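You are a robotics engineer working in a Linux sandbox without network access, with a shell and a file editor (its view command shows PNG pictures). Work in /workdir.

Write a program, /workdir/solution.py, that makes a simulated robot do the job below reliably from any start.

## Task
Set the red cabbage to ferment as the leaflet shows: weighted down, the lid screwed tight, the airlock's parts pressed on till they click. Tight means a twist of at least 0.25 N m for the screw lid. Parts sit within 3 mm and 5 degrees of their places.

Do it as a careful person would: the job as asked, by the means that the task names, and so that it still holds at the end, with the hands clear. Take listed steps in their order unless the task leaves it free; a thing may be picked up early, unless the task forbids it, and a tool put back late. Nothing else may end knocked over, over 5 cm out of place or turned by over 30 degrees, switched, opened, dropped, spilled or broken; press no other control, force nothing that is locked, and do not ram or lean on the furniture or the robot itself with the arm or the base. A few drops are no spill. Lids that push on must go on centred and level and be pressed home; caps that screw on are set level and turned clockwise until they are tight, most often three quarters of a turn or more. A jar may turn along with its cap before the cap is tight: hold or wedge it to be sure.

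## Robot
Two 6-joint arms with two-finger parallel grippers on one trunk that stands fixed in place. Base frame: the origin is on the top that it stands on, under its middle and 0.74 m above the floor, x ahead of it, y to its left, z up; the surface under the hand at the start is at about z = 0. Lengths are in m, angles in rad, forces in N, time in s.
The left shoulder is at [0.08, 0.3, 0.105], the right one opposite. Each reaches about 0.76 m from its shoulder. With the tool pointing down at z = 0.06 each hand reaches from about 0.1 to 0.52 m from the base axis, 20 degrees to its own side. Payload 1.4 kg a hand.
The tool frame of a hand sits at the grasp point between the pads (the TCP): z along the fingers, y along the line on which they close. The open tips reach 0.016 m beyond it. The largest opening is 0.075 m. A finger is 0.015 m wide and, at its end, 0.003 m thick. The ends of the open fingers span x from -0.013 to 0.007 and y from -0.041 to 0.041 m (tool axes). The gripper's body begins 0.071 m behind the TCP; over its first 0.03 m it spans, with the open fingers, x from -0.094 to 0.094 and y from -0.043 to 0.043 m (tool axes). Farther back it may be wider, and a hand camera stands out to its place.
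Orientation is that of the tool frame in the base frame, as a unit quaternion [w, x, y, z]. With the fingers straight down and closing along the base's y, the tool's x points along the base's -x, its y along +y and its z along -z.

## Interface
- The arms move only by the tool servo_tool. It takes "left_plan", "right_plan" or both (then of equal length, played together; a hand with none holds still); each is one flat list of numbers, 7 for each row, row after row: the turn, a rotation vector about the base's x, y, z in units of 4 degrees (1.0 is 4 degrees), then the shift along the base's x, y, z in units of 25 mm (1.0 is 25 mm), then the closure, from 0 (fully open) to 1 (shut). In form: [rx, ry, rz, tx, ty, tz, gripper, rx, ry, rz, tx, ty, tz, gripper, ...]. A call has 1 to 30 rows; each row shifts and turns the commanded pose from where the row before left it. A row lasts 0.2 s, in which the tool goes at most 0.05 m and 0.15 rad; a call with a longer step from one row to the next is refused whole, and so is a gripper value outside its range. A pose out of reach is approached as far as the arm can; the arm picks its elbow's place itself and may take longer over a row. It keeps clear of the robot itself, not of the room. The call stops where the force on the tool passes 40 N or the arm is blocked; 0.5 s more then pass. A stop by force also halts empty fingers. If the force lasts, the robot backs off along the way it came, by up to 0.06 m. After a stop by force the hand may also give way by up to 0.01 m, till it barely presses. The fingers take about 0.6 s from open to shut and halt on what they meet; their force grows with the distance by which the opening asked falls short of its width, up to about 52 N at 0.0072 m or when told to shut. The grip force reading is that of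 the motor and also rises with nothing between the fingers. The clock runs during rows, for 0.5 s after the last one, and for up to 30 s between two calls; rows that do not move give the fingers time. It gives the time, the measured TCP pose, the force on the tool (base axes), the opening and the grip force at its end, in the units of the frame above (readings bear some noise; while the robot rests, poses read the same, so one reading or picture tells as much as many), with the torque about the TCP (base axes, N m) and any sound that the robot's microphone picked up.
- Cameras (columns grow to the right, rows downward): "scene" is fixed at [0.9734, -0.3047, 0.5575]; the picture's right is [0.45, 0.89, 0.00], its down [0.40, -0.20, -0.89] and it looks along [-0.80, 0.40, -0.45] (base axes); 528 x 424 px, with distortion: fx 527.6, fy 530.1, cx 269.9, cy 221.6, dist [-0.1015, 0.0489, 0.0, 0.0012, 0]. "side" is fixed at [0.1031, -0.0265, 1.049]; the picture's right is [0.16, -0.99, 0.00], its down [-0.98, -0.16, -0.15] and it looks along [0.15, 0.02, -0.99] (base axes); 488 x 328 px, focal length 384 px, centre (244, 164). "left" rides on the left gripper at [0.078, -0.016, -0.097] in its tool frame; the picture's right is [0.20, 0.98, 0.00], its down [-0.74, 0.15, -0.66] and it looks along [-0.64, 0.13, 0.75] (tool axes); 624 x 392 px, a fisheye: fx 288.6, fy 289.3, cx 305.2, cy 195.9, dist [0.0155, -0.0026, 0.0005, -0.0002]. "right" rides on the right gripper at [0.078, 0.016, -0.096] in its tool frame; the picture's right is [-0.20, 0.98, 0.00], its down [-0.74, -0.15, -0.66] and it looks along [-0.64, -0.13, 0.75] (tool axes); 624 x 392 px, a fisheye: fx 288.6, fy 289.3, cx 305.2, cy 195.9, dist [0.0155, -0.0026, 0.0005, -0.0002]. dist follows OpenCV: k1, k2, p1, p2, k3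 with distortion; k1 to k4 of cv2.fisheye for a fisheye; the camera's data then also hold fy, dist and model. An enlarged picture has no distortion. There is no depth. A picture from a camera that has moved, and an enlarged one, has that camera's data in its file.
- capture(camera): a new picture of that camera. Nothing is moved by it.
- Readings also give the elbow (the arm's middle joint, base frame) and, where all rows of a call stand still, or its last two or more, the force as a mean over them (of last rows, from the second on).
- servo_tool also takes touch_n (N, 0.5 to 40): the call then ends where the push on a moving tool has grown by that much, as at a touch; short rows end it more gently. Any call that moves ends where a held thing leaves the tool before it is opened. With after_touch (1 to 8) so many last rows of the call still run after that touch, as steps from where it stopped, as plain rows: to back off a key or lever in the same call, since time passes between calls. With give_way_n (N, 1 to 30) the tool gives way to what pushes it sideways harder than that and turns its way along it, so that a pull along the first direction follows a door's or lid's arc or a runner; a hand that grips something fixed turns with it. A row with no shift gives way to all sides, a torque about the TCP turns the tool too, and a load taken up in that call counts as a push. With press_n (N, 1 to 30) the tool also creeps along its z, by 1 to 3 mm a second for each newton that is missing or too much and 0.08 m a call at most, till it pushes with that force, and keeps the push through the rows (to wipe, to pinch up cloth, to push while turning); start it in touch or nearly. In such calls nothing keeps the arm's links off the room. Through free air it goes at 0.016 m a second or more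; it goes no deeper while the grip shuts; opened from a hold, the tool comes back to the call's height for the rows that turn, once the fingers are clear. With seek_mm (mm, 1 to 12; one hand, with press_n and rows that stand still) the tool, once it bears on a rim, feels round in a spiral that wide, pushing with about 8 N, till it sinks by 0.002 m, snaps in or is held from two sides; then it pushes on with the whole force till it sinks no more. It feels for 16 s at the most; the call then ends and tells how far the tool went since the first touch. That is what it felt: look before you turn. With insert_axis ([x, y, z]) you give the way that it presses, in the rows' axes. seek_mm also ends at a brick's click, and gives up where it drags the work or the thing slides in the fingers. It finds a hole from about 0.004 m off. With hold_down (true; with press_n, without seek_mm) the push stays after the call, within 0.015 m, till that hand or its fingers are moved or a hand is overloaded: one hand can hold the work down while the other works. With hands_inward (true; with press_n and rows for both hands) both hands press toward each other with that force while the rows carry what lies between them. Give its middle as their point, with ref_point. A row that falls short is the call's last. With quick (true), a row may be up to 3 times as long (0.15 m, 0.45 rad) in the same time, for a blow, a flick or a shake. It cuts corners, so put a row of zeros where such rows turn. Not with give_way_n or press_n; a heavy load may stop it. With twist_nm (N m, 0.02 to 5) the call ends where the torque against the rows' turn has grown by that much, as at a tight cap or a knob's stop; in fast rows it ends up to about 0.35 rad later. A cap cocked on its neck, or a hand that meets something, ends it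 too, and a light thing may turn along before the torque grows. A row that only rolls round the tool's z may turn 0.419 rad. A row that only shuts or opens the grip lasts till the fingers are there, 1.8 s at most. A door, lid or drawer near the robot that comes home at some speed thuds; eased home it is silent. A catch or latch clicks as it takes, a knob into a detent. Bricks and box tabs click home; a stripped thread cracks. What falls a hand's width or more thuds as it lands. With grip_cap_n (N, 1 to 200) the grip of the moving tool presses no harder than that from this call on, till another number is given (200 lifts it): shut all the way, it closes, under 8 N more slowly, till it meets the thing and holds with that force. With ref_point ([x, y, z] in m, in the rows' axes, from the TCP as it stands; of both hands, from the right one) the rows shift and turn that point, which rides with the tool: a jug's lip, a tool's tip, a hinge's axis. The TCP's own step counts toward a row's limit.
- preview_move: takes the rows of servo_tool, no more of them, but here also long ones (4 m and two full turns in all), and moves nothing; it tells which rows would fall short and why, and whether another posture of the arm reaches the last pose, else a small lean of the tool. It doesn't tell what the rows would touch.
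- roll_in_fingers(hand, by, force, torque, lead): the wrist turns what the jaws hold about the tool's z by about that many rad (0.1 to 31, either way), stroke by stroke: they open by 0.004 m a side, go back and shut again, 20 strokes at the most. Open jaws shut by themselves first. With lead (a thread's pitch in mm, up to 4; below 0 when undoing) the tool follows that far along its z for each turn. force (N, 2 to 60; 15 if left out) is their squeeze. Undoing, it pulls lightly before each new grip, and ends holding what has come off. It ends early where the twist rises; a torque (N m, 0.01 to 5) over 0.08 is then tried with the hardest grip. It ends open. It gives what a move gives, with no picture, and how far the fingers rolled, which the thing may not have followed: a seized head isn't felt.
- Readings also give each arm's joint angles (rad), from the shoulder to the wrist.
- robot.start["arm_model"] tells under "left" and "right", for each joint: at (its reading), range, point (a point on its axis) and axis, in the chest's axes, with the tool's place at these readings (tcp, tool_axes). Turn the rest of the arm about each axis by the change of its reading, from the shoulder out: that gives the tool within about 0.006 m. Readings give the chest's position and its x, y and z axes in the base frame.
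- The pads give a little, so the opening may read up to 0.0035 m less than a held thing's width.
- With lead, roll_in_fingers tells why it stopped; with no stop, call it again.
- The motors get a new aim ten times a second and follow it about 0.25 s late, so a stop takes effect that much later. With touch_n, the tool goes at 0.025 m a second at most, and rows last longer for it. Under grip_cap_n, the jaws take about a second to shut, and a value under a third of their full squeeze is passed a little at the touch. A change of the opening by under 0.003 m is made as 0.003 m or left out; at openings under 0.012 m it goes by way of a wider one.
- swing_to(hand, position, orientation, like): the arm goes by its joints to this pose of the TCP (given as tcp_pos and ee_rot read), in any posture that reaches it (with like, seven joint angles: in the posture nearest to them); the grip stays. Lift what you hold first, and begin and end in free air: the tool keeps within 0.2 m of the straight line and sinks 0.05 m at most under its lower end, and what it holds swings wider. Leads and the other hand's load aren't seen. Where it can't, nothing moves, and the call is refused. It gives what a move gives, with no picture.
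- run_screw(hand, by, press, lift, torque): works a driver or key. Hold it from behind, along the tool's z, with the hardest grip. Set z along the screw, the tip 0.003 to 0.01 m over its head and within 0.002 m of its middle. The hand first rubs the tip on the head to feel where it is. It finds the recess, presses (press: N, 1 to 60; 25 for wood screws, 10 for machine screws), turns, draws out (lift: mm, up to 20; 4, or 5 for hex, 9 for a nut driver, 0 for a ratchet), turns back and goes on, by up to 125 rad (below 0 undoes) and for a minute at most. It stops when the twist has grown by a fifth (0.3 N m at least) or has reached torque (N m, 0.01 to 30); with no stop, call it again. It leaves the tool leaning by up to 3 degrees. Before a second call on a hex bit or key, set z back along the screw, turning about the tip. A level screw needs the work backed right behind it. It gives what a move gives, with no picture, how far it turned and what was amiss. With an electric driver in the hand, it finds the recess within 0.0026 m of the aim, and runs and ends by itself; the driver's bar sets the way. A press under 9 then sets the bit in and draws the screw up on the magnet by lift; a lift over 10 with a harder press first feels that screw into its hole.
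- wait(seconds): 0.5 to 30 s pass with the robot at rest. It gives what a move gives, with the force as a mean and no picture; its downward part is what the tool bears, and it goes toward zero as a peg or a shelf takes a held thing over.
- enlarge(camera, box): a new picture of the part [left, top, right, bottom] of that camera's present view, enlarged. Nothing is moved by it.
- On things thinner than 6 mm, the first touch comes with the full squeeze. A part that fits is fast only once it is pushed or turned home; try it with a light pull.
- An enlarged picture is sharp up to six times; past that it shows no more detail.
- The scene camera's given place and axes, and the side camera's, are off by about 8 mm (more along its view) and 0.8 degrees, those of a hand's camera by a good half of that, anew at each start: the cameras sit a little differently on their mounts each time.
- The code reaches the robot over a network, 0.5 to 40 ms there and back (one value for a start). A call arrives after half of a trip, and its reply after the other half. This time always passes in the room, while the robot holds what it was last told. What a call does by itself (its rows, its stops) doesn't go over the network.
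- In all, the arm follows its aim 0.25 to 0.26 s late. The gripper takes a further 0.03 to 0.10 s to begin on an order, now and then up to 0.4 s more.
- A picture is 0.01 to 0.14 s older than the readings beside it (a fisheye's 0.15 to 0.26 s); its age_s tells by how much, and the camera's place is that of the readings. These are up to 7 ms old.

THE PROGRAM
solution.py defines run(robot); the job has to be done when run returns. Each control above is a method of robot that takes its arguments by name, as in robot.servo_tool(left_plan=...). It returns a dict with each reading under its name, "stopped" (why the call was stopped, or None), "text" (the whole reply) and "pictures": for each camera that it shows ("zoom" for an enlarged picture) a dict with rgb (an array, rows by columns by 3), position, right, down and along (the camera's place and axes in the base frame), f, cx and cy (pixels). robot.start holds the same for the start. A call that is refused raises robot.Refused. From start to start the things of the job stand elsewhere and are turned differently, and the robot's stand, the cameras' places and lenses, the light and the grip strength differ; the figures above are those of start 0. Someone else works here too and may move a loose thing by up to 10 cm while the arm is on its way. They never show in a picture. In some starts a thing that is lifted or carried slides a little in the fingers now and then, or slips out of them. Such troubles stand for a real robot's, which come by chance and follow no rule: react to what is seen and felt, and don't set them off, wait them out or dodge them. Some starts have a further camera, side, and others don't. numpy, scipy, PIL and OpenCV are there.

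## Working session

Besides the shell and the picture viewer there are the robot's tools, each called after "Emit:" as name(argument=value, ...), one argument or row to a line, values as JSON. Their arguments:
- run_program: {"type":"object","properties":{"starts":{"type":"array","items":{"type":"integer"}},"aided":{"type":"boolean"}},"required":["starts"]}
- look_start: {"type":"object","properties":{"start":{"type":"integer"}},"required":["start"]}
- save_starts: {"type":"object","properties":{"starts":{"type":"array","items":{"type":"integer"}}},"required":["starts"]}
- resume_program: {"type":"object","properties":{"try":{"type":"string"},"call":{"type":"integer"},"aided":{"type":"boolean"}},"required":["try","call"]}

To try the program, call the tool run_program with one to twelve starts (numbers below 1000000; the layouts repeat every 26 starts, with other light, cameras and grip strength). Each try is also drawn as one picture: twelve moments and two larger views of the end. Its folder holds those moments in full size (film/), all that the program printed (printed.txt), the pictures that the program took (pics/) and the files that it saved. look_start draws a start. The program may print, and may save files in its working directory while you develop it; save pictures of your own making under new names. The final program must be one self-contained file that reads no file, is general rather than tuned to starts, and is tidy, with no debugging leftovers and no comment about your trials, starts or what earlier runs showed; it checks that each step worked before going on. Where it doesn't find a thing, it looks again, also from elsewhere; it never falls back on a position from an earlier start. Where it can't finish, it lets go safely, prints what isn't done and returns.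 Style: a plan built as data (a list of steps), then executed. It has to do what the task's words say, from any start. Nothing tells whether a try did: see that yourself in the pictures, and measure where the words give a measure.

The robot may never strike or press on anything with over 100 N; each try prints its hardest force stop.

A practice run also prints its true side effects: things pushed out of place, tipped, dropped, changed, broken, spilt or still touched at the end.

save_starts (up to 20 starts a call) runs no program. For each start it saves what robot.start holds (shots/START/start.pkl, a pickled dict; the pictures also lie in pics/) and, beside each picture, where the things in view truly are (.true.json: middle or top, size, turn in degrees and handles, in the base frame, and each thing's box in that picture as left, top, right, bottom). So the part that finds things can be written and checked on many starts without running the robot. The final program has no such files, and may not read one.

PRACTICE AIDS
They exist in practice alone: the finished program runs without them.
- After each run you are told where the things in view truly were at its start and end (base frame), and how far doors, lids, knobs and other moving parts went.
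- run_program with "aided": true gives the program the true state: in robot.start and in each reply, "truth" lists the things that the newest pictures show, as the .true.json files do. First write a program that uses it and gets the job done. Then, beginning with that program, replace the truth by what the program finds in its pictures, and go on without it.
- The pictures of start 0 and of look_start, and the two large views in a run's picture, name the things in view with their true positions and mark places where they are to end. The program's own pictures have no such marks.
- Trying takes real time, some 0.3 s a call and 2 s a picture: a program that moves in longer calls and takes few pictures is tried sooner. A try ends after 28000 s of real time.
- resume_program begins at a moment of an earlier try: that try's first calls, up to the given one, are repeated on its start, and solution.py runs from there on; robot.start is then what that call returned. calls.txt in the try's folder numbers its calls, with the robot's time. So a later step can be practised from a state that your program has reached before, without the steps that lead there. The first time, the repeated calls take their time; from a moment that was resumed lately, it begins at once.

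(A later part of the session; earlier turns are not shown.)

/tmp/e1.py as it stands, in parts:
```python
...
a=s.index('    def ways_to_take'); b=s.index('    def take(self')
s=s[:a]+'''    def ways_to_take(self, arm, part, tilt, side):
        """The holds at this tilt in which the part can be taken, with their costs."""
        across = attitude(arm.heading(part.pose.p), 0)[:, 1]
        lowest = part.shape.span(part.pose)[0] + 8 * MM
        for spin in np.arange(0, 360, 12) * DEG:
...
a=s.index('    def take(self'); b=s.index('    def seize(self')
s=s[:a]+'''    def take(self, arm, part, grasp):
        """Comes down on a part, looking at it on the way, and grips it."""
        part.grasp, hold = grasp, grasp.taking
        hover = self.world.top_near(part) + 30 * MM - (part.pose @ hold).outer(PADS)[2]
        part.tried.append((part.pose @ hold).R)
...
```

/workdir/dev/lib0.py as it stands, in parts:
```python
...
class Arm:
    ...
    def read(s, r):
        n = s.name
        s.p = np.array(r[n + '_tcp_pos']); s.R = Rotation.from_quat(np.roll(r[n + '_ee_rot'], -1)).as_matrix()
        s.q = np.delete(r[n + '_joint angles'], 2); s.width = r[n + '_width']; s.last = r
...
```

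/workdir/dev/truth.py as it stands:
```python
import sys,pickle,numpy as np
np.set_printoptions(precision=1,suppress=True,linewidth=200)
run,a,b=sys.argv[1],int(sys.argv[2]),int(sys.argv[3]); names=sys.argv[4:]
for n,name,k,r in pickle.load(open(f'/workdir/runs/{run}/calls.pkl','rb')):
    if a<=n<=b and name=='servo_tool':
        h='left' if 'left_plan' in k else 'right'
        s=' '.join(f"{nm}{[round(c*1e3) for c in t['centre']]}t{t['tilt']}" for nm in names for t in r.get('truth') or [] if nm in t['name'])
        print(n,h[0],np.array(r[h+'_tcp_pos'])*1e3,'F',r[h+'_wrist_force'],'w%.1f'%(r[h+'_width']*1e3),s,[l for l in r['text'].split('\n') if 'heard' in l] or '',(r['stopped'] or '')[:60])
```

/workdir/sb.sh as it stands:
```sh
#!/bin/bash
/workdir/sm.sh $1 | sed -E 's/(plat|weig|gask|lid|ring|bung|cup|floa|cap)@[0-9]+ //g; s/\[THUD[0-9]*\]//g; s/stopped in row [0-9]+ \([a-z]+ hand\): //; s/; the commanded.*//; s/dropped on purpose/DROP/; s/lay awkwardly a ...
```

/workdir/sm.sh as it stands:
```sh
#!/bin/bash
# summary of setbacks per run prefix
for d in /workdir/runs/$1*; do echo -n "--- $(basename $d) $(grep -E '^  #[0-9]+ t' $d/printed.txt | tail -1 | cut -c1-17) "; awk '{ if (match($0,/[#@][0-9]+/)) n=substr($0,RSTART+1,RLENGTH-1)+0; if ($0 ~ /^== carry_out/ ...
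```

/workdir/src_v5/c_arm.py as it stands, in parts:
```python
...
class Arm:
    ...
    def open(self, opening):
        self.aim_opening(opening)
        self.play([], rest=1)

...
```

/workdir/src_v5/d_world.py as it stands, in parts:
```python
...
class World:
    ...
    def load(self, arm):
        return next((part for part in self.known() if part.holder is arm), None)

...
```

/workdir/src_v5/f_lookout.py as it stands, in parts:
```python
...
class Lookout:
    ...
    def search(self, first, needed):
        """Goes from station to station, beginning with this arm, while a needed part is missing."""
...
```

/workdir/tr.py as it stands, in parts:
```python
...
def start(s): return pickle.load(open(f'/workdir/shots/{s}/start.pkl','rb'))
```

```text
                                                                                                                                                                                                                                                                                                                                                                                                                                                                                                                                                                                                                                                                                                                                                                                                                                                                                                                                                                                                                                                                                                                                                                                                                                                                                                                                                                                                                                                                                                                                                                                                                                                                                            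                                                                                                                                                                                                                                                                                                                                                                                                                                                                                                                                                                                                                                                                                                                                                                                                                                                                                                      .

start 91: the program ran to its end; ended at 1598 s after 541 calls; force stops 0; side effects: none; picture: runs/030_start91/film.png
truly, at the start (base frame, m): red cabbage jar middle [0.332, 0.086, 0.092], turned -85.0 degrees; press plate middle [0.397, 0.207, 0.034], turned -85.0 degrees; stoneware weight middle [0.404, 0.316, 0.02], turned -85.0 degrees; stoneware weight middle [0.319, 0.309, 0.02], turned -85.0 degrees; silicone gasket middle [0.247, 0.194, 0.017], turned -85.0 degrees; month ring middle [0.228, 0.303, 0.017], turned -85.0 degrees; airlock float middle [0.334, -0.215, 0.028], turned -85.0 degrees; screw lid middle [0.425, -0.161, 0.034], turned -85.0 degrees; rubber bung middle [0.249, -0.146, 0.039], turned -85.0 degrees; airlock cup middle [0.254, -0.203, 0.056], turned -85.0 degrees; airlock cap middle [0.322, -0.135, 0.018], turned -85.0 degrees; airlock block middle [0.252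, -0.176, 0.026], turned -85.0 degrees; blue t-shirt middle [0.299, -0.478, 0.044], its own corners (two of the hem, then the upper outer ends) [[0.308, -0.572, 0.003], [0.281, -0.468, 0.002], [0.428, -0.559, 0.012], [0.24, -0.547, 0.001]], the middle of its top edge [0.332, -0.368, 0.005], 12% lying open; beech work board middle [0.335, 0.054, 0.006], turned -85.0 degrees; folded blue t-shirt middle [0.617, -0.461, 0.009], turned -1.0 degrees; folded blue t-shirt middle [0.622, -0.478, 0.029], turned 1.0 degrees
truly, at the end (base frame, m): red cabbage jar middle [0.331, 0.086, 0.092], turned -89.0 degrees; press plate middle [0.331, 0.085, 0.146], turned -113.0 degrees; stoneware weight middle [0.33, 0.084, 0.151], turned -123.0 degrees; stoneware weight middle [0.33, 0.084, 0.136], turned -124.0 degrees; silicone gasket middle [0.331, 0.086, 0.17], turned -71.0 degrees; month ring middle [0.332, 0.085, 0.184], turned -95.0 degrees; airlock float middle [0.334, -0.215, 0.028], turned -85.0 degrees; screw lid middle [0.331, 0.086, 0.181], turned 128.0 degrees; rubber bung middle [0.332, 0.086, 0.202], turned 27.0 degrees; airlock cup middle [0.391, 0.04, 0.029], turned 105.0 degrees; airlock cap middle [0.329, -0.141, 0.018], turned -84.0 degrees; airlock block middle [0.255, -0.172, 0.026], turned -85.0 degrees; blue t-shirt middle [0.299, -0.478, 0.044], its own corners (two of the hem, then the upper outer ends) [[0.308, -0.572, 0.003], [0.281, -0.468, 0.002], [0.428, -0.559, 0.012], [0.24, -0.547, 0.001]], the middle of its top edge [0.332, -0.368, 0.005], 12% lying open; beech work board middle [0.335, 0.054, 0.006], turned -85.0 degrees
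                                                                                                                                                                                                                                                                                                                                                                                                                                                                                                                                                                                                                                                                                                                                                                                                                                                                                                                                                                                                                                                                                                                                                                                                                                                                                                                                                                                                                                                                                                                                                                                                                                                                                                                                                                                                                                                                                                                                                                                                                                                                                                                                                                                                                                                                                                                                                                                                                                                                                                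                                                                                                  .

start 92: the program ran to its end; ended at 668 s after 546 calls; force stops 0; side effects: none; picture: runs/030_start92/film.png
truly, at the start (base frame, m): red cabbage jar middle [0.31, 0.049, 0.092], turned -91.0 degrees; press plate middle [0.386, 0.164, 0.034], turned -91.0 degrees; stoneware weight middle [0.404, 0.271, 0.02], turned -91.0 degrees; stoneware weight middle [0.319, 0.272, 0.02], turned -91.0 degrees; silicone gasket middle [0.236, 0.165, 0.017], turned -91.0 degrees; month ring middle [0.227, 0.275, 0.017], turned -91.0 degrees; airlock float middle [0.281, -0.25, 0.028], turned -91.0 degrees; screw lid middle [0.377, -0.205, 0.034], turned -91.0 degrees; rubber bung middle [0.203, -0.174, 0.039], turned -91.0 degrees; airlock cup middle [0.203, -0.23, 0.056], turned -91.0 degrees; airlock cap middle [0.277, -0.169, 0.018], turned -91.0 degrees; airlock block middle [0.203, -0.204, 0.026], turned -91.0 degrees; blue t-shirt middle [0.249, -0.528, 0.044], its own corners (two of the hem, then the upper outer ends) [[0.258, -0.622, 0.003], [0.231, -0.518, 0.002], [0.378, -0.609, 0.012], [0.19, -0.597, 0.001]], the middle of its top edge [0.282, -0.418, 0.005], 12% lying open; folded blue t-shirt middle [0.567, -0.511, 0.009], turned -1.0 degrees; folded blue t-shirt middle [0.572, -0.528, 0.029], turned 1.0 degrees; beech work board middle [0.309, 0.017, 0.006], turned -91.0 degrees
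truly, at the end (base frame, m): red cabbage jar middle [0.308, 0.05, 0.092], turned -91.0 degrees; press plate middle [0.308, 0.051, 0.146], turned -115.0 degrees; stoneware weight middle [0.308, 0.052, 0.151], turned -138.0 degrees; stoneware weight middle [0.307, 0.052, 0.136], turned -121.0 degrees; silicone gasket middle [0.308, 0.05, 0.17], turned -83.0 degrees; month ring middle [0.308, 0.05, 0.184], turned -58.0 degrees; airlock float middle [0.307, 0.051, 0.247], turned -85.0 degrees; screw lid middle [0.308, 0.05, 0.181], turned 136.0 degrees; rubber bung middle [0.308, 0.05, 0.202], turned 38.0 degrees; airlock cup middle [0.308, 0.05, 0.231], turned -104.0 degrees; airlock cap middle [0.308, 0.05, 0.264], turned -109.0 degrees; airlock block middle [0.205, -0.198, 0.026], turned -90.0 degrees; blue t-shirt middle [0.249, -0.528, 0.044], its own corners (two of the hem, then the upper outer ends) [[0.258, -0.622, 0.003], [0.231, -0.518, 0.002], [0.378, -0.609, 0.012], [0.19, -0.597, 0.001]], the middle of its top edge [0.282, -0.418, 0.005], 12% lying open; beech work board middle [0.31, 0.018, 0.006], turned -91.0 degrees
                                                                                                                                                                                                                                                                                                                                                                                                                                                                                                                                                                                                                                                                                                                                                                                                                                                                                                                                                                                                                                                                                                                                                                                                                                                                                              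                                                                                                                                                                                                                                                                                                                                                                                                                                                                                                                                                                                                                                                                                                                                                                                                                                                                                                                                                                                                                                                                                                                                                                                                                                                                                                    .

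start 93: the program ran to its end; ended at 642 s after 523 calls; force stops 0; side effects: none; picture: runs/030_start93/film.png
truly, at the start (base frame, m): red cabbage jar middle [0.282, 0.052, 0.092], turned -88.0 degrees; press plate middle [0.352, 0.17, 0.034], turned -88.0 degrees; stoneware weight middle [0.365, 0.278, 0.02], turned -88.0 degrees; stoneware weight middle [0.28, 0.275, 0.02], turned -88.0 degrees; silicone gasket middle [0.202, 0.163, 0.017], turned -88.0 degrees; month ring middle [0.188, 0.273, 0.017], turned -88.0 degrees; airlock float middle [0.269, -0.249, 0.028], turned -88.0 degrees; screw lid middle [0.362, -0.199, 0.034], turned -88.0 degrees; rubber bung middle [0.187, -0.176, 0.039], turned -88.0 degrees; airlock cup middle [0.189, -0.233, 0.056], turned -88.0 degrees; airlock cap middle [0.261, -0.168, 0.018], turned -88.0 degrees; airlock block middle [0.188, -0.206, 0.026], turned -88.0 degrees; blue t-shirt middle [0.249, -0.528, 0.044], its own corners (two of the hem, then the upper outer ends) [[0.258, -0.622, 0.003], [0.231, -0.518, 0.002], [0.378, -0.609, 0.012], [0.19, -0.597, 0.001]], the middle of its top edge [0.282, -0.418, 0.005], 12% lying open; cabbage leaflet middle [0.595, -0.073, 0.133], turned -89.0 degrees; folded blue t-shirt middle [0.567, -0.511, 0.009], turned -1.0 degrees; folded blue t-shirt middle [0.572, -0.528, 0.029], turned 1.0 degrees
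truly, at the end (base frame, m): red cabbage jar middle [0.283, 0.051, 0.092], turned -86.0 degrees; press plate middle [0.282, 0.053, 0.146], turned -87.0 degrees; stoneware weight middle [0.282, 0.052, 0.151], turned -135.0 degrees; stoneware weight middle [0.282, 0.052, 0.136], turned -122.0 degrees; silicone gasket middle [0.283, 0.051, 0.17], turned -116.0 degrees; month ring middle [0.282, 0.051, 0.184], turned -160.0 degrees; airlock float middle [0.283, 0.053, 0.247], turned 20.0 degrees; screw lid middle [0.283, 0.051, 0.181], turned -178.0 degrees; rubber bung middle [0.283, 0.051, 0.202], turned -3.0 degrees; airlock cup middle [0.283, 0.051, 0.231], turned -178.0 degrees; airlock cap middle [0.283, 0.051, 0.264], turned -127.0 degrees; airlock block middle [0.19, -0.201, 0.026], turned -88.0 degrees; blue t-shirt middle [0.249, -0.528, 0.044], its own corners (two of the hem, then the upper outer ends) [[0.258, -0.622, 0.003], [0.231, -0.518, 0.002], [0.378, -0.609, 0.012], [0.19, -0.597, 0.001]], the middle of its top edge [0.282, -0.418, 0.005], 12% lying open; beech work board middle [0.283, 0.02, 0.006], turned -88.0 degrees; cabbage leaflet middle [0.595, -0.073, 0.133], turned -89.0 degrees
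                                                                                                                                                                                                                                                                                                                                                                                                                                                                                                                                                                                                                                                                                                                                                                                                                                                                                                                                                                                                                                                                                                                                                                                                                                                                                                                                                                                                                                                                                                                                                                                                                                                                                                                                                                                                                                                                                                                                                                                                                                                                                                                                                                                                                                                                                                                                                                                                                                                                                                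                                                                                                  .
```

```bash
cd /workdir && cp final_029.py solution.py && ./sb.sh 030 | cut -c1-900; cat lg.sh
```

```text
--- 030_start84 #507 t698/1840 !!326 bung has not clicked !!341 bung is caught on lid !!370 bung has not clicked !!373 hand did not get there !!378 bung is not seen over lid !!417 lid is nowhere to be seen !!457 lid is nowhere to be seen Not done: bung, cup, float, cap
--- 030_start85 #511 t678/1753 !!118 DROP gasket !!156 lid has moved !!361 DROP cup !!401 cup has not clicked !!439 DROP float Done.
--- 030_start86 #669 t2275/4282 !!279 DROP ring !!369 DROP cup !!380 no hand reaches cup !!416 no hand reaches cup !!456 cup is nowhere to be seen !!485 no hand reaches cup !!533 cup is not where it was !!538 cup is not where it was !!555 no hand reaches cup !!595 cup is nowhere to be seen !!624 no hand reaches cup !!659 force on tool passed its limit at 40 N (the readings are from after stop) !!665 cup is not where it was Not done: cup, float, cap
--- 030_start87 #589 t1389/3093 !!31 DROP plate !!328 bung is caught on lid !!368 DROP cup !!396 cup is not where it was !!448 cup is not where it was !!496 cup is nowhere to be seen !!531 cup awkward !!564 cup has not clicked !!570 right hand cannot reach that far !!573 right hand cannot reach that far !!576 right hand cannot reach that far !!579 right hand cannot reach that far !!582 right hand cannot reach that far !!585 right hand cannot reach that far Not done: cup, float, cap
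--- 030_start88 #566 t722/1851 !!122 DROP gasket !!157 gasket sits askew on jar !!348 bung is caught on lid !!395 DROP cup !!421 cup awkward !!449 cup has not clicked !!485 DROP float !!529 cap has moved Done.
--- 030_start89 #729 t2509/4725 !!33 DROP plate !!285 ring is not where it was !!349 bung is caught on lid !!398 DROP cup !!415 no hand reaches cup !!458 cup is nowhere to be seen !!499 cup is not where it was !!504 cup is not where it was !!521 no hand reaches cup !!549 cup is not where it was !!569 cup is not where it was !!614 cup is nowhere to be seen !!637 cup is not where it was !!683 no hand reaches cup Not done: cup, float, cap
--- 030_start90 #565 t717/1839 !!273 ring awkward !!284 DROP ring !!373 DROP cup !!409 cup has not clicked !!445 DROP float !!454 float has moved !!460 float has moved !!464 float has moved !!470 float has moved !!476 float has moved !!499 float awkward !!503 float has moved Done.
--- 030_start91 #541 t1598/3471 !!260 DROP ring !!354 DROP cup !!368 no hand reaches cup !!413 cup is nowhere to be seen !!428 no hand reaches cup !!473 cup is nowhere to be seen !!488 no hand reaches cup Not done: cup, float, cap
--- 030_start92 #546 t668/1831 !!165 lid is caught on jar !!279 held thing left tool !!335 bung is caught on lid !!378 DROP cup !!407 cup is caught on bung !!426 cup has not clicked !!460 DROP float !!507 DROP cap Done.
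--- 030_start93 #523 t642/1660 !!36 DROP plate !!159 gasket sits askew on jar !!342 bung is caught on lid !!377 DROP cup !!411 cup has not clicked !!438 float has moved !!453 DROP float Done.
#!/bin/bash
# lg.sh run from to [grep]
awk -v a=$2 -v b=$3 '{ if (match($0,/[#@][0-9]+/)) n=substr($0,RSTART+1,RLENGTH-1)+0; if (n>=a && n<=b) print }' /workdir/runs/$1/printed.txt | grep -E "${4:-.}" | sed 's/  */ /g; s/\[ /[/g; s/ \]/]/g; s/truetilt/tt/; s/ t[0-9]*\/[0-9]*//; s/ T\[[^]]*\]//; s/\[.stops so far[^]]*\]//; s/ yaw.*//; s/tw\[[^]]*\]\[[^]]*\]//; s/..head pan.*//' | grep -v 'every row is in' | cut -c1-${W:-260}
```

```bash
cd /workdir && W=200 ./lg.sh 030_start84 311 380 | grep -v "preview\|^== choose" | cut -c1-210
```

```text
 #311 r n3 d[0. 0.1 -6.4] r[0. -0. -0.] -> [326.5 74.4 229.5] w24.5/32 F[-2.4 -3. 14.6] 
== press after #311 bung cpu 45
 #312 r n6 d[-13. -14.2 -21.6] r[-4.9 4.2 0.8] -> [328.8 76. 223.1] w23.9/28 F[-3. -3. 17.6] 
 #313 r n4 d[-6.8 -7.7 -12.8] r[-2.4 2.1 0.4] -> [328.1 75.3 215.3] w23.9/28 F[-3.8 -3.7 18.4] 
 #314 r n4 d[-5.7 -6.5 -13.5] r[-1.9 1.7 0.3] -> [327.7 75.4 210.7] w23.2/30 F[-5.7 -8.6 25.6] 
 #315 r n3 d[-4.4 -5. -8.5] r[-1.5 1.3 0.2] -> [327.7 75.2 208.9] w23.2/30 F[-3.9 0.1 39.5] 
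 #316 r n5 d[29.9 33.6 43.4] r[10.7 -9.3 -1.6] -> [330.7 77.9 221.2] w23.2/30 F[-5.9 -6.9 10.8] 
 #317 r n7 d[-10.7 -13.3 -18.8] r[-4. 3.5 6.8] -> [330.3 77.3 215.4] w23.2/30 F[-7.7 -4.7 18.2] 
 #318 r n5 d[0.1 -1.4 -3.7] r[0.3 0.3 6.1] -> [330. 76.7 213.1] w23.2/30 F[-6.4 -3.3 22.4] 
 #319 r n5 d[0.3 -1.2 -2.8] r[0.3 0.3 6.] -> [330.2 76.6 212.1] w23.2/30 F[-5.9 -5. 23.8] 
 #320 r n5 d[0.5 -0.9 -1.3] r[0.4 0.3 6.] -> [331.4 76.3 210.8] w23.2/30 F[-5.4 -5.1 22.6] 
 #321 r n5 d[0.7 -0.7 -1.3] r[0.4 0.3 6.] -> [330.1 76.1 210.3] w23.2/30 F[-6.9 -8.2 21.3] 
 #322 r n5 d[0.9 -0.4 -0.2] r[0.5 0.2 6.] -> [330.2 76.4 210.3] w23.2/30 F[-5.8 -9. 23.] 
 #323 r n5 d[1.1 -0.2 0.4] r[0.5 0.2 6.] -> [330.4 76.4 210.5] w23.2/30 F[-2.8 -6. 26.1] 
 #324 r n5 d[1.4 0.1 0.9] r[0.5 0.1 6.] -> [330.5 76.7 211.] w23.2/30 F[-5.4 -8. 23.] 
 #325 r n5 d[1.6 0.3 1.1] r[0.5 0. 6.] -> [330.5 76.7 211.2] w23.2/30 F[-4.8 -8.5 22.2] 
 #326 r n2 d[6.9 13.8 18.5] r[4.6 -2.6 0.8] -> [331.1 77.7 219.1] w23.2/29 F[-3.9 -7.8 17.6] 
!! SETBACK in press the bung has not clicked
!! SETBACK in carry_out the bung has not clicked
Setback with the bung: the bung has not clicked
== carry_out after #326 bung cpu 46
== recover after #326 bung cpu 46
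 #327 r n6 d[0. 0. 0.] r[0. 0. 0.] -> [331.5 78.1 219.3] w23.2/29 F[-4.1 -8.2 18.1] 
== offer after #327 bung cpu 46
 #329 r n16 d[-4.9 -5.9 38.6] r[-1.9 2.5 -36.6] -> [323.2 66.9 236.9] w23.2/30 F[-2.2 -4.1 -5.] 
 @330 l lid ok s0.77 x2  at[338. 77.8 158.5] lean[0.2 -0.1] err[4.1 1.7 -0.6] tt 0
 @330 l bung ok s0.71 x19  at[326.4 65.9 206.3] lean[9.5 11.7] err[3.5 2.5 -0.2] tt 17
 @331 r bung ok s0.79 x2  at[326. 66.1 206.8] lean[9.8 11.4] err[3.3 2.7 0.3] tt 17
 @331 r lid ok s0.68 x2  at[337.2 78.4 158.5] lean[0.2 -0.1] err[3.3 2.3 -0.6] tt 0
 #332 r n12 d[5.7 6.8 3.5] r[11.4 -10.2 -2.1] -> [327.2 72.8 238.5] w23.2/30 F[4.3 4.7 3.2] 
 #333 r n1 d[2.5 1.3 3.5] r[0.4 -0.3 -0.2] -> [329.4 73.8 242.2] w23.2/30 F[2.9 4.6 3.2] 
 @334 l lid ok s0.78 x0  at[337.5 78.3 158.5] lean[0.2 -0.1] err[3.6 2.2 -0.6] tt 0
 @334 l bung ok s0.82 x3  at[336.7 77.2 210.1] lean[-0. 0.8] err[3.7 0.4 -0.9] tt 1
 @335 r bung ok s0.80 x1  at[337.3 77.8 210.9] lean[-0.1 0.5] err[4.3 0.9 -0.1] tt 1
 @335 r lid ok s0.70 x1  at[337.5 77.9 158.6] lean[0.2 -0.2] err[3.6 1.8 -0.5] tt 0
 #336 r n1 d[0.7 0.2 -5.9] r[-0.6 0.4 -0.1] -> [330.8 74.2 240.1] w23.2/30 F[-1. 0.1 1.4] 
 #337 r n1 d[-0.1 0.2 -3.2] r[-0.3 0.2 0.] -> [330.4 74.3 235.5] w23.2/30 F[0.5 -0.2 2.5] 
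 #338 r n1 d[0.3 0.2 1.4] r[0.2 -0.1 -0.] -> [330.9 74.4 235.9] w23.2/30 F[-4. -5.2 -4.2] 
== insert after #338 bung cpu 47
 #339 r n4 d[0.1 0.1 -9.3] r[-0. 0. -0.] -> [332. 74.4 230.6] w23.2/30 F[-1.7 -2.1 6.7] 
 @340 l lid ok s0.76 x0  at[337.8 78. 158.6] lean[0.2 -0.2] err[3.9 1. -0.5] tt 0
 @340 l bung ok s0.74 x0  at[339. 77.3 200.] lean[0.9 1.7] err[4.2 0.7 -1.] tt 2
 @341 r bung ok s0.82 x1  at[339.4 77.2 200.3] lean[1.2 1.4] err[4.6 0.6 -0.7] tt 2
 @341 r lid ok s0.67 x1  at[338. 77.9 158.6] lean[0.2 -0.2] err[4. 0.8 -0.5] tt 0
!! SETBACK in insert the bung is caught on the lid
!! SETBACK in carry_out the bung is caught on the lid
Setback with the bung: the bung is caught on the lid
== carry_out after #341 bung cpu 47
== recover after #341 bung cpu 47
 #342 r n6 d[0. 0. 0.] r[0. 0. 0.] -> [332.1 74.5 230.7] w23.2/30 F[-0.1 -0.1 5.4] 
== offer after #342 bung cpu 47
 #344 r n11 d[-0.4 -2.6 25.4] r[1.7 -1.4 19.3] -> [331.7 71.8 250.2] w23.2/30 F[2. 1.9 -0.2] 
 @345 l lid ok s0.78 x0  at[338.4 77.8 158.6] lean[0.2 -0.2] err[4.4 0.7 -0.5] tt 0
 @345 l bung ok s0.75 x0  at[337.7 76.5 218.2] lean[0.9 1.5] err[3.9 0.8 0.1] tt 2
 @346 r bung ok s0.79 x1  at[337.6 76.7 218.8] lean[1. 0.8] err[3.8 0.9 0.8] tt 2
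 @346 r lid ok s0.70 x1  at[338.3 77.9 158.7] lean[0.2 -0.2] err[4.3 0.8 -0.4] tt 0
 #347 r n3 d[0.5 0.6 -7.] r[0.8 -1. 1.] -> [332.8 72.4 243.3] w23.2/30 F[4.6 5.2 3.7] 
 @348 l lid ok s0.77 x0  at[338.4 77.8 158.7] lean[0.2 -0.2] err[4.4 0.8 -0.4] tt 0
 @348 l bung ok s0.81 x2  at[338.6 77. 210.2] lean[0.5 0.7] err[3.8 0.1 -0.8] tt 1
 @349 r bung ok s0.81 x1  at[338.7 77.5 210.8] lean[0.4 0.2] err[3.8 0.6 -0.2] tt 1
 @349 r lid ok s0.70 x1  at[338.6 77.7 158.7] lean[0.2 -0.2] err[4.7 0.6 -0.4] tt 0
 #350 r n1 d[0.3 0.3 -6.1] r[-0.6 0.5 -0.] -> [332.6 72.5 240.5] w23.2/29 F[0.4 1.6 2.] 
 #351 r n1 d[0.3 0.4 -2.9] r[-0.3 0.2 0.] -> [333.1 73. 237.3] w23.2/30 F[-2.4 -2.6 -1.9] 
== insert after #351 bung cpu 48
 #352 r n4 d[0.1 0.1 -9.9] r[-0. 0. -0.] -> [332.4 73. 225.9] w23.2/30 F[2.4 2.6 4.] 
 @353 l lid ok s0.75 x0  at[338.7 77.7 158.7] lean[0.2 -0.2] err[4.7 0.6 -0.4] tt 0
 @353 l bung ok s0.84 x0  at[338.4 77.3 194.1] lean[1.3 1.4] err[3.7 0.6 -1.] tt 2
 @354 r bung ok s0.81 x0  at[338.5 77.4 194.7] lean[1.2 1.5] err[3.8 0.7 0.7] tt 2
 @354 r lid ok s0.69 x0  at[338.5 77.7 158.7] lean[0.2 -0.2] err[4.6 0.7 -0.4] tt 0
== press after #354 bung cpu 49
 #355 r n7 d[-13.7 -20.6 -33.4] r[-7.2 5.2 -0.7] -> [331.9 71.3 219.4] w23.2/30 F[0.3 0.7 12.] 
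 #356 r n4 d[-7.8 -11.5 -18.7] r[-3.6 2.5 -0.3] -> [330.7 70.3 215.3] w23.2/30 F[-1.6 -2.9 17.5] 
 #357 r n4 d[-6.7 -9.7 -13.5] r[-2.9 2. -0.2] -> [331.2 69.4 208.7] w23.2/30 F[-1.2 -0.6 17.6] 
 #358 r n3 d[-5.3 -7.6 -13.] r[-2.2 1.5 -0.1] -> [330.5 69.6 206.4] w23.2/30 F[-1.4 -2.5 28.4] 
 #359 r n3 d[-5.4 -7.7 -8.6] r[-2.2 1.5 -0.1] -> [330.6 69.5 204.9] w23.2/30 F[-8.2 -9.6 26.9] 
 #360 r n3 d[-5.6 -7.9 -7.3] r[-2.2 1.5 -0.1] -> [330.6 68.9 203.8] w23.2/29 F[-3.5 -3.9 36.1] 
 #361 r n9 d[44.7 65. 81.5] r[20.3 -14.2 1.6] -> [334.1 75. 221.7] w23.2/30 F[-7.1 -6.9 3.3] 
 #362 r n7 d[-9.8 -16.2 -26.7] r[-5.4 4.3 5.4] -> [335. 74.5 219.2] w23.2/30 F[-3.3 -4.1 16.4] 
 #363 r n5 d[1.6 0.4 1.7] r[0.7 0.2 5.9] -> [335.7 73.9 218.8] w23.2/30 F[-5.1 -7.8 13.9] 
 #364 r n5 d[1.9 0.5 1.3] r[0.6 0. 5.9] -> [337.6 73.8 219.] w23.2/30 F[-5. -7.5 14.8] 
 #365 r n5 d[2.2 0.7 1.9] r[0.6 -0.1 5.9] -> [338.9 73.2 219.1] w23.2/30 F[-4.1 -8. 14.5] 
 #366 r n5 d[2.5 0.8 1.7] r[0.5 -0.2 6.] -> [339.7 71.7 219.] w23.2/30 F[-2.5 -7.4 16.8] 
 #367 r n5 d[2.7 0.9 1.3] r[0.4 -0.3 6.1] -> [341. 71.7 219.] w23.2/30 F[-3.6 -8.7 14.8] 
 #368 r n6 d[2.8 1. 1.1] r[0.3 -0.4 6.2] -> [342.4 71.2 219.] w23.2/30 F[-1.7 -8.7 15.3] 
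 #369 r n6 d[2.7 1.1 0.8] r[0.3 -0.5 6.3] -> [342.8 72.1 218.9] w23.2/30 F[-2.3 -7. 14.5] 
 #370 r n2 d[-2.7 9.5 17.2] r[4.6 0.2 1.2] -> [341.9 74.1 221.9] w23.2/30 F[-5.1 -7.6 3.8] 
!! SETBACK in press the bung has not clicked
!! SETBACK in carry_out the bung has not clicked
Setback with the bung: the bung has not clicked
== carry_out after #370 bung cpu 49
== recover after #370 bung cpu 49
 #371 r n6 d[0. 0. 0.] r[0. 0. 0.] -> [341.9 74.2 221.9] w23.2/30 F[-4. -7.8 2.6] 
== offer after #371 bung cpu 49
 #373 r n18 d[-9.1 -2.9 35.4] r[0. 1.2 -31.] -> [323.4 56.5 229.3] w23.2/29 F[4.4 2.3 -4.6] 
!! SETBACK in offer the hand did not get there
!! SETBACK in carry_out the hand did not get there
Setback with the bung: the hand did not get there
== carry_out after #373 bung cpu 49
== recover after #373 bung cpu 49
 #374 r n6 d[0. 0. 0.] r[0. 0. 0.] -> [323.3 56.5 229.3] w23.2/29 F[4.9 2.2 -5.7] 
== offer after #374 bung cpu 49
 #376 r n10 d[9.5 14.8 28.] r[5.8 -4.5 -0.] -> [331. 64.8 239.6] w23.2/30 F[6.2 1.7 2.] 
 @377 l lid MISS s0.71 x127  at[338.5 77.7 158.7] lean[0.2 -0.2] err[10.6 13.7 -2.4] tt 3
 @377 l lid MISS s0.71 x26  at[338.5 77.7 158.7] lean[0.2 -0.2] err[10.6 13.7 -2.4] tt 3
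 @377 l bung MISS s0.29 x6  at[335.6 69.1 206.8] lean[2.6 3.5] err[4.1 -0.1 -1.3] tt 4
 @377 l bung MISS s0.00 x13  at[335.6 69.1 206.8] lean[2.6 3.5] err[4.1 -0.1 -1.3] tt 4
 @378 r bung ok s0.88 x1  at[346.7 91.9 241.4] lean[-2.6 -6.2] err[3.1 0.5 1.3] tt 5
 @378 r lid MISS s0.41 x50  at[338.5 77.7 158.7] lean[0.2 -0.2] err[15.6 19.7 -0.4] tt 0
 @378 r lid MISS s0.16 x23  at[338.5 77.7 158.7] lean[0.2 -0.2] err[15.6 19.7 -0.4] tt 0
!! SETBACK in offer the bung is not seen over the lid
!! SETBACK in carry_out the bung is not seen over the lid
Setback with the bung: the bung is not seen over the lid
== carry_out after #378 bung cpu 50
== recover after #378 bung cpu 50
 #379 r n6 d[0. 0. 0.] r[0. 0. 0.] -> [339.9 83.6 273.5] w23.2/29 F[1. 0.6 -0.6] 
```

```bash
cd /workdir && python3 - <<'E'
import pickle,numpy as np
for n,name,k,r in pickle.load(open('runs/030_start84/calls.pkl','rb')):
    if 312<=n<=376 and name=='servo_tool':
        T={t['name']:t for t in r.get('truth') or []}
        print(n,' '.join(f"{nm[-4:]}{[round(c*1e3) for c in T[nm]['centre']]}t{T[nm]['tilt']}y{T[nm]['yaw']:.0f}" for nm in ('rubber bung','screw lid') if nm in T), r.get('heard',''))
E
```

```text
312 bung[332, 77, 209]t11y-36  lid[330, 76, 181]t0y138 
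313 bung[332, 77, 209]t11y-36  lid[330, 76, 181]t0y138 
314 bung[332, 77, 208]t9y-40  lid[330, 76, 181]t0y138 
315 bung[332, 77, 207]t10y-40  lid[330, 76, 181]t0y138 
316 bung[333, 78, 208]t10y-40  lid[331, 77, 181]t0y138 
317 bung[332, 78, 207]t10y-35  lid[331, 76, 181]t0y138 
318 bung[332, 78, 207]t10y-30  lid[331, 76, 181]t0y138 
319 bung[333, 78, 207]t10y-23  lid[331, 76, 181]t0y138 
320 bung[334, 78, 205]t10y-17  lid[332, 77, 181]t0y139 
321 bung[333, 77, 204]t10y-12  lid[332, 76, 181]t0y140 
322 bung[333, 77, 205]t9y-5  lid[332, 76, 181]t0y140 
323 bung[334, 77, 204]t9y1  lid[333, 76, 181]t0y141 
324 bung[334, 77, 205]t10y7  lid[333, 76, 181]t0y141 
325 bung[334, 78, 204]t10y13  lid[333, 76, 181]t0y141 
326 bung[334, 78, 205]t10y14  lid[333, 77, 181]t0y141 
327 bung[334, 78, 205]t10y14  lid[334, 77, 181]t0y142 
329 bung[325, 66, 219]t17y-21  lid[334, 76, 181]t0y142 
332 bung[331, 75, 220]t2y-22  lid[334, 76, 181]t0y142 
333 bung[333, 77, 224]t1y-22  lid[334, 76, 181]t0y142 
336 bung[334, 77, 223]t1y-22  lid[334, 76, 181]t0y142 
337 bung[333, 77, 218]t2y-22  lid[334, 76, 181]t0y142 
338 bung[334, 77, 218]t2y-22  lid[334, 76, 181]t0y142 
339 bung[335, 77, 214]t2y-22  lid[334, 77, 181]t0y143 
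342 bung[335, 77, 214]t2y-23  lid[334, 77, 181]t0y143 
344 bung[334, 76, 231]t2y-4  lid[334, 77, 181]t0y143 
347 bung[335, 77, 224]t1y-3  lid[334, 77, 181]t0y143 
350 bung[335, 77, 222]t1y-3  lid[334, 77, 181]t0y143 
351 bung[335, 77, 219]t1y-3  lid[334, 77, 181]t0y143 
352 bung[335, 77, 208]t2y-3  lid[334, 77, 181]t0y143 
355 bung[334, 76, 204]t2y-3  lid[334, 77, 181]t0y143 
356 bung[334, 76, 204]t1y-3  lid[334, 77, 181]t0y143 
357 bung[334, 76, 204]t1y-3  lid[334, 77, 181]t0y143 
358 bung[334, 76, 204]t0y-3  lid[335, 77, 181]t0y143 
359 bung[335, 76, 204]t1y-3  lid[335, 77, 181]t0y143 
360 bung[335, 76, 204]t1y-3  lid[335, 77, 181]t0y143 
361 bung[337, 79, 205]t0y-2  lid[337, 79, 182]t1y143 
362 bung[338, 79, 205]t1y3  lid[338, 80, 182]t1y144 
363 bung[339, 79, 205]t1y9  lid[338, 79, 182]t1y145 
364 bung[340, 78, 205]t0y15  lid[339, 78, 182]t1y147 
365 bung[341, 78, 204]t0y21  lid[340, 78, 182]t1y149 
366 bung[341, 76, 204]t0y27  lid[341, 76, 181]t1y150 
367 bung[343, 75, 204]t1y33  lid[342, 76, 181]t0y151 
368 bung[343, 75, 204]t1y39  lid[343, 75, 181]t0y152 
369 bung[343, 76, 204]t1y46  lid[343, 75, 181]t0y153 
370 bung[343, 77, 204]t3y47  lid[343, 76, 181]t0y151 
371 bung[343, 77, 204]t3y47  lid[343, 76, 181]t0y151 
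373 bung[324, 58, 207]t8y15  lid[323, 57, 183]t3y112 
374 bung[324, 58, 207]t8y15  lid[323, 57, 183]t3y112 
376 bung[332, 67, 216]t5y13  lid[330, 65, 184]t3y109 
```

```bash
cd /workdir && cat > dev/bung.py <<'E'
import sys,pickle,glob,re,numpy as np
for pre in sys.argv[1:]:
  for d in sorted(glob.glob(f'/workdir/runs/{pre}*')):
    txt=open(d+'/printed.txt').read(); C={n:r for n,name,k,r in pickle.load(open(d+'/calls.pkl','rb')) if name=='servo_tool'}
    def st(n):
        for m in range(n,0,-1):
            T={t['name']:t for t in C.get(m,{}).get('truth') or []}
            if 'rubber bung' in T and 'screw lid' in T:
                b,l=T['rubber bung'],T['screw lid']; o=(np.array(b['centre'])-l['centre'])*1e3
                return o,(b['yaw']-l['yaw'])%360,b['tilt']
    out=[]
    for m in re.finditer(r'== insert after #(\d+) bung',txt):
        n=int(m[1]); a,b=st(n),st(n+1); rest=txt[m.end():]; nxt=re.search(r'== press after #(\d+)|!! SETBACK',rest)
        s=f"[y{a[1]:.0f} o{a[0][0]:.0f},{a[0][1]:.0f}>{b[0][0]:.0f},{b[0][1]:.0f} z{b[0][2]-21:.0f} t{b[2]}"
        if nxt[1]:
            end=re.search(r'== (lay|carry_out) after #(\d+)',rest); e=st(int(end[2])); s+=f" {'CLICK' if end[1]=='lay' else 'none'} n{int(end[2])-int(nxt[1])} y{e[1]:.0f} t{e[2]}"
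        else: s+=' caught'
        out.append(s+']')
    print(d[-11:].replace('start',''),' '.join(out))
E
python3 dev/bung.py 025 026 027 028 030 | sed 's/-0/0/g'
```

```text
025_28 [y143 o-2,1>-1,1 z4 t1 CLICK n11 y166 t1]
025_29 [y134 o1,0>0,0 z5 t0 CLICK n13 y167 t1]
025_34 [y177 o0,1>0,0 z9 t1 CLICK n3 y178 t1]
025_36 [y141 o0,1>0,-1 z3 t1 CLICK n11 y160 t2]
025_37 [y189 o-1,0>0,0 z12 t1 caught] [y208 o2,1>0,-1 z5 t1 CLICK n15 y256 t1]
025_38 [y140 o-1,0>0,1 z5 t1 CLICK n11 y158 t1]
025_41 
025_44 [y213 o-2,0>0,1 z9 t1 CLICK n14 y261 t1]
025_47 [y179 o1,-1>0,0 z10 t0 CLICK n3 y179 t0]
025_48 [y172 o0,0>0,0 z10 t0 CLICK n4 y173 t1]
/026_0 
/026_1 
026_11 
026_12 
/026_2 
/026_3 
/026_4 
/026_5 
/026_6 
/026_7 
/026_8 
/026_9 
027_52 [y91 o1,0>0,0 z10 t1 none n0 y84 t5]
027_53 [y201 o0,0>0,1 z11 t1 caught] [y219 o1,1>0,0 z4 t1 CLICK n13 y256 t0]
027_54 
027_55 [y171 o1,0>0,0 z10 t1 caught] [y221 o0,1>0,1 z0 t1 CLICK n12 y247 t1]
027_56 [y156 o0,0>0,-1 z7 t1 CLICK n9 y165 t2]
027_57 [y187 o-1,-1>0,0 z11 t0 CLICK n4 y187 t1]
027_58 [y186 o1,2>0,0 z10 t1 CLICK n4 y187 t1]
027_59 [y201 o0,1>1,1 z12 t1 caught] [y219 o1,1>1,1 z5 t1 CLICK n13 y255 t2]
027_60 [y178 o0,1>0,0 z10 t1 CLICK n3 y178 t1]
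027_61 [y178 o-3,0>0,0 z10 t1 CLICK n4 y178 t0]
028_62 [y36 o1,0>0,0 z6 t0 CLICK n10 y75 t0]
028_63 [y105 o-1,1>0,0 z12 t1 caught] [y123 o0,-1>1,0 z2 t1 CLICK n14 y158 t5]
028_64 [y303 o0,-1>1,0 z5 t1 CLICK n10 y340 t1]
028_65 [y54 o0,0>1,1 z2 t1 CLICK n11 y76 t1]
028_66 [y184 o1,-1>0,0 z10 t0 CLICK n3 y184 t0]
028_67 [y215 o1,-1>1,0 z7 t0 CLICK n10 y255 t0]
028_68 [y255 o1,0>1,1 z12 t1 caught] [y275 o1,0>0,0 z12 t1 caught] [y294 o2,0>1,0 z6 t2 none n8 y319 t2] [y319 o0,0>0,0 z0 t0 CLICK n11 y345 t0]
028_69 [y234 o-1,1>0,1 z6 t1 CLICK n12 y258 t5]
028_70 [y177 o1,0>0,-1 z9 t2 CLICK n4 y177 t1]
028_71 [y33 o-1,1>0,1 z1 t2 CLICK n14 y76 t3]
030_84 [y198 o-1,1>0,0 z10 t2 none n15 y233 t10] [y196 o0,1>1,0 z12 t2 caught] [y214 o1,0>1,0 z6 t2 none n16 y256 t3]
030_85 [y207 o0,0>0,0 z3 t1 CLICK n15 y256 t1]
030_86 [y175 o1,1>0,0 z10 t1 CLICK n4 y176 t0]
030_87 [y164 o0,0>0,0 z12 t2 caught] [y184 o1,1>0,0 z10 t1 CLICK n4 y185 t1]
030_88 [y196 o-1,0>1,0 z12 t2 caught] [y213 o2,0>0,-1 z1 t2 CLICK n16 y256 t2]
030_89 [y189 o0,0>0,-1 z12 t2 caught] [y207 o1,0>1,0 z4 t1 CLICK n15 y255 t2]
030_90 [y153 o-2,1>-1,1 z6 t0 CLICK n10 y159 t1]
030_91 [y233 o1,0>0,-1 z1 t1 CLICK n11 y256 t2]
030_92 [y197 o-2,1>0,0 z11 t0 caught] [y213 o1,1>1,1 z3 t2 CLICK n14 y248 t0]
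030_93 [y156 o-1,1>1,1 z11 t2 caught] [y175 o0,1>0,0 z10 t1 CLICK n4 y175 t1]
```

```bash
cd /workdir && python3 dev/truth.py 030_start84 305 313 bung lid | cut -c1-170; cat > dev/ins.py <<'E'
import sys,glob,re,numpy as np
BASE={'bung':('lid',43.8),'cup':('bung',26),'cap':('cup',73),'float':('cup',73),'lid':('jar',162.3),'gasket':('jar',160),'ring':('lid',43.8),'plate':('jar',160)}
S={}
for pre in sys.argv[1:]:
  for d in sorted(glob.glob(f'/workdir/runs/{pre}*')):
    txt=open(d+'/printed.txt').read()
    for m in re.finditer(r'== insert after #(\d+) (\w+) cpu',txt):
        if m[2] not in BASE: continue
        rest=txt[m.end():]; nxt=re.search(r'== (press|lay|screw) after|!! SETBACK',rest); seg=rest[:nxt.start()]; b,mouth=BASE[m[2]]
        g=lambda n:[np.array(x.split(),float) for x in re.findall(r' %s ok .*? at\[([^\]]*)\]'%n,seg)]
        if not g(m[2]) or not g(b): continue
        o=g(m[2])[-1]-g(b)[-1]; S.setdefault((m[2],bool(nxt[1])),[]).append((np.hypot(*o[:2]),mouth-o[2]))
for k,v in sorted(S.items()):
    v=np.array(v); print(k,len(v),'offset',np.percentile(v[:,0],[0,50,90,100]).round(1),'depth',np.percentile(v[:,1],[0,10,50,100]).round(1), '' if k[1] else v.round(1).tolist())
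E
python3 dev/ins.py 019 025 027 028 030
```

```text
305 r [324.   75.  242.4] F [1.4, 0.8, 2.9] w24.5 bung[330, 76, 223]t1 lid[330, 76, 181]t0  
306 r [324.1  74.5 238.9] F [-1.4, -3.9, -1.0] w24.5 bung[329, 76, 219]t1 lid[330, 76, 181]t0  
307 r [324.9  75.3 238.2] F [-2.8, -4.1, -2.5] w24.5 bung[329, 77, 219]t1 lid[330, 76, 181]t0  
308 r [326.7  74.5 230.8] F [-0.9, 2.4, 10.6] w24.5 bung[330, 76, 212]t2 lid[330, 76, 181]t0  
311 r [326.5  74.4 229.5] F [-2.4, -3.0, 14.6] w24.5 bung[330, 76, 212]t1 lid[330, 76, 181]t0  
312 r [328.8  76.  223.1] F [-3.0, -3.0, 17.6] w23.9 bung[332, 77, 209]t11 lid[330, 76, 181]t0  
313 r [328.1  75.3 215.3] F [-3.8, -3.7, 18.4] w23.9 bung[332, 77, 209]t11 lid[330, 76, 181]t0  
('bung', False) 14 offset [0.7 1.5 1.9 2. ] depth [1.6 1.7 2.3 3.2] [[1.5, 1.6], [1.4, 2.4], [1.8, 1.9], [0.9, 2.8], [1.6, 1.8], [0.8, 2.6], [1.9, 1.7], [0.9, 2.2], [1.6, 2.1], [1.9, 1.8], [0.7, 2.6], [2.0, 2.5], [1.0, 2.7], [1.6, 3.2]]
('bung', True) 55 offset [0.2 1.  1.4 1.8] depth [ 1.9  3.4  7.7 14.2] 
('cap', False) 1 offset [3.1 3.1 3.1 3.1] depth [2.1 2.1 2.1 2.1] [[3.1, 2.1]]
('cap', True) 25 offset [0.1 0.9 1.4 1.8] depth [3.9 5.  6.3 7.5] 
('cup', False) 1 offset [2.9 2.9 2.9 2.9] depth [1.6 1.6 1.6 1.6] [[2.9, 1.6]]
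('cup', True) 39 offset [0.  0.6 1.1 1.3] depth [ 7.3  7.9 10.2 19.8] 
('float', True) 26 offset [0.1 1.3 2.4 2.6] depth [ 2.8  3.8 10.  13.8] 
('gasket', False) 9 offset [0.6 1.5 1.7 2. ] depth [-0.1  0.9  2.   2.5] [[1.6, -0.1], [2.0, 1.8], [1.5, 2.0], [0.9, 2.4], [0.6, 2.3], [1.6, 1.7], [0.7, 2.5], [1.0, 2.5], [1.5, 1.2]]
('gasket', True) 58 offset [0.  1.  1.9 2.6] depth [1.9 2.9 4.2 6.8] 
('lid', False) 7 offset [0.9 1.5 3.1 3.5] depth [-0.4 -0.2  0.3  0.9] [[0.9, -0.4], [1.5, 0.0], [2.8, 0.6], [3.5, 0.3], [2.1, 0.9], [1.4, 0.1], [1.1, 0.8]]
('lid', True) 48 offset [0.1 0.9 2.2 2.5] depth [ 3.5  7.5  8.8 10.6] 
('plate', True) 48 offset [0.  1.  1.9 2.5] depth [ 5.7  7.3  9.4 11. ] 
('ring', True) 45 offset [0.1 0.9 1.4 2. ] depth [ 6.3  8.1  9.7 12. ] 
```

```bash
cd /workdir && W=150 ./lg.sh 030_start93 146 185 "gasket (ok|MISS)|SEAT|SETBACK in carry|^== (lay|take|insert)" | sed 's/ x[0-9]* / /' | head -24; python3 dev/truth.py 030_start93 146 158 gasket jar | cut -c1-150;  echo; python3 dev/truth.py 030_start88 147 156 gasket jar | cut -c1-150; echo; W=170 ./lg.sh 030_start90 446 480 "float (ok|MISS)" | sed 's/ x[0-9]* / /'
```

```text
 @146 r gasket ok s0.78  at[277.1 48.2 178.] lean[0.7 -0.6] err[-3.8 -3.8 -0.2] tt 0
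 @147 l gasket ok s0.93  at[277.4 48. 178.4] lean[0.4 -0.4] err[-4.6 -3.1 0.2] tt 0
== insert after #151 gasket cpu 25
 @153 r gasket ok s0.81  at[277. 47.6 168.7] lean[1.7 -0.5] err[-2.8 -4.5 0.5] tt 2
 @154 l gasket ok s0.91  at[276.8 47.9 168.7] lean[1.7 -0.5] err[-3.1 -4.1 0.5] tt 2
== lay after #155 gasket cpu 26
 @158 r gasket ok s0.75  at[277.5 47.7 167.3] lean[2.7 -0.9] err[-3.3 -4.4 -0.9] tt 3
 @159 l gasket ok s0.90  at[277.7 47.9 167.5] lean[2.7 -1.1] err[-3.1 -4.2 -0.7] tt 3
 SEAT gasket False [3. 1. 2.9]
!! SETBACK in carry_out the gasket sits askew on the jar
 @160 r gasket ok s0.75  at[277.7 47.6 167.5] lean[2.8 -1.] err[-3.1 -4.5 -0.7] tt 3
 @161 l gasket ok s0.91  at[277.8 47.9 167.6] lean[2.8 -1.1] err[-3. -4.2 -0.6] tt 3
 SEAT gasket False [3.1 1.1 3.]
== take after #162 left cpu 28
 @165 l gasket ok s0.90  at[277.9 48.5 167.6] lean[2.8 -1.1] err[-2.8 -3.6 -0.6] tt 3
 @167 l gasket ok s0.90  at[278.3 48.3 167.6] lean[2.7 -1.1] err[-2.5 -3.8 -0.6] tt 3
== insert after #170 gasket cpu 28
 @172 r gasket ok s0.75  at[279.6 47.4 167.6] lean[2.7 -0.3] err[-3.2 -4.7 -0.6] tt 3
 @173 l gasket ok s0.88  at[279.4 47.5 167.5] lean[2.7 -0.3] err[-3.4 -4.5 -0.7] tt 3
== lay after #174 gasket cpu 29
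 @177 r gasket ok s0.76  at[278.9 47.7 164.9] lean[0.1 0.1] err[-2.1 -4.3 -0.3] tt 0
 @178 l gasket ok s0.89  at[278.9 48. 164.7] lean[0.1 0.] err[-2.1 -4. -0.5] tt 0
 SEAT gasket True [0.2 0.6 0.1]
== take after #181 right cpu 31
148 l [301.6  78.8 199.9] F [-2.8, 1.8, -2.8] w8.6 gasket[282, 51, 181]t1 jar[282, 52, 92]t0  
149 l [303.6  77.6 197.9] F [-3.6, 3.6, -3.4] w8.6 gasket[283, 50, 179]t1 jar[282, 52, 92]t0  
150 l [302.4  77.8 197.6] F [3.0, -3.4, 3.4] w8.6 gasket[283, 50, 178]t1 jar[282, 52, 92]t0  
151 l [302.8  78.7 198.7] F [4.4, -3.4, 2.9] w8.6 gasket[283, 50, 179]t1 jar[282, 52, 92]t0  
152 l [300.5  79.8 191.8] F [3.1, -3.4, 6.2] w8.6 gasket[280, 52, 173]t2 jar[282, 52, 92]t0  
155 l [300.8  80.5 191.5] F [2.6, -2.6, 8.7] w8.6 gasket[281, 52, 173]t2 jar[282, 52, 92]t0  
156 l [300.7  80.4 189.2] F [3.4, -2.9, 3.3] w20.5 gasket[281, 52, 173]t3 jar[282, 52, 92]t0  
157 l [302.6  79.3 207.4] F [-4.3, 3.3, -4.0] w20.5 gasket[281, 52, 173]t3 jar[282, 52, 92]t0  

147 l [325.7 107.4 197.8] F [3.8, -4.3, 3.0] w8.1 gasket[300, 61, 181]t0 jar[302, 61, 92]t0  
148 l [325.4 105.7 197.8] F [-2.4, 0.9, -2.9] w8.1 gasket[300, 61, 181]t0 jar[302, 61, 92]t0  
149 l [327.1 105.6 197.2] F [1.2, -1.5, 1.8] w8.1 gasket[301, 60, 181]t0 jar[302, 61, 92]t0  
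150 l [327.4 105.4 189.2] F [3.6, -1.6, 6.0] w8.1 gasket[301, 60, 173]t2 jar[302, 61, 92]t0  
153 l [327.3 104.9 187.9] F [3.1, -2.0, 7.5] w8.1 gasket[301, 60, 173]t2 jar[302, 61, 92]t0  
154 l [327.2 104.8 186.7] F [1.7, -2.4, 2.8] w21.1 gasket[301, 60, 172]t2 jar[302, 61, 92]t0  
155 l [329.1 103.4 204.2] F [-4.4, 3.4, -4.0] w21.1 gasket[301, 60, 172]t2 jar[302, 61, 92]t0  

 @450 r float ok s0.61  at[443.3 -67.5 11.4] lean[-55.3 -14.2] err[-2.6 -0.4 0.1] tt 90
 @454 r float ok s0.51  at[442.1 -69.1 9.9] lean[-55.1 -15.4] err[-3.8 -2.2 -0.7] tt 90
 @458 r float ok s0.56  at[414.7 -76.1 8.] lean[55.1 15.6] err[-1.4 -0.9 -1.5] tt 90
 @460 r float ok s0.40  at[417.7 -75.3 8.4] lean[55. 16.] err[1.5 0. -1.1] tt 90
 @464 r float ok s0.49  at[442.5 -66.3 9.3] lean[-55. -16.1] err[-3.3 0.3 -1.2] tt 90
 @468 r float ok s0.57  at[415.6 -76.6 8.2] lean[55. 16.] err[-0.5 -1.3 -1.4] tt 90
 @470 r float ok s0.41  at[416.5 -76.2 8.3] lean[55. 16.] err[0.4 -0.8 -1.3] tt 90
 @474 r float ok s0.57  at[443. -68.6 8.9] lean[-55. -16.1] err[-2.9 -1.9 -1.5] tt 90
 @476 r float ok s0.49  at[443.4 -68. 8.8] lean[-54.9 -16.2] err[-2.5 -1.3 -1.6] tt 90
 @480 r float ok s0.53  at[414.5 -75.1 8.] lean[54.9 16.2] err[-1.6 0.2 -1.6] tt 90
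```

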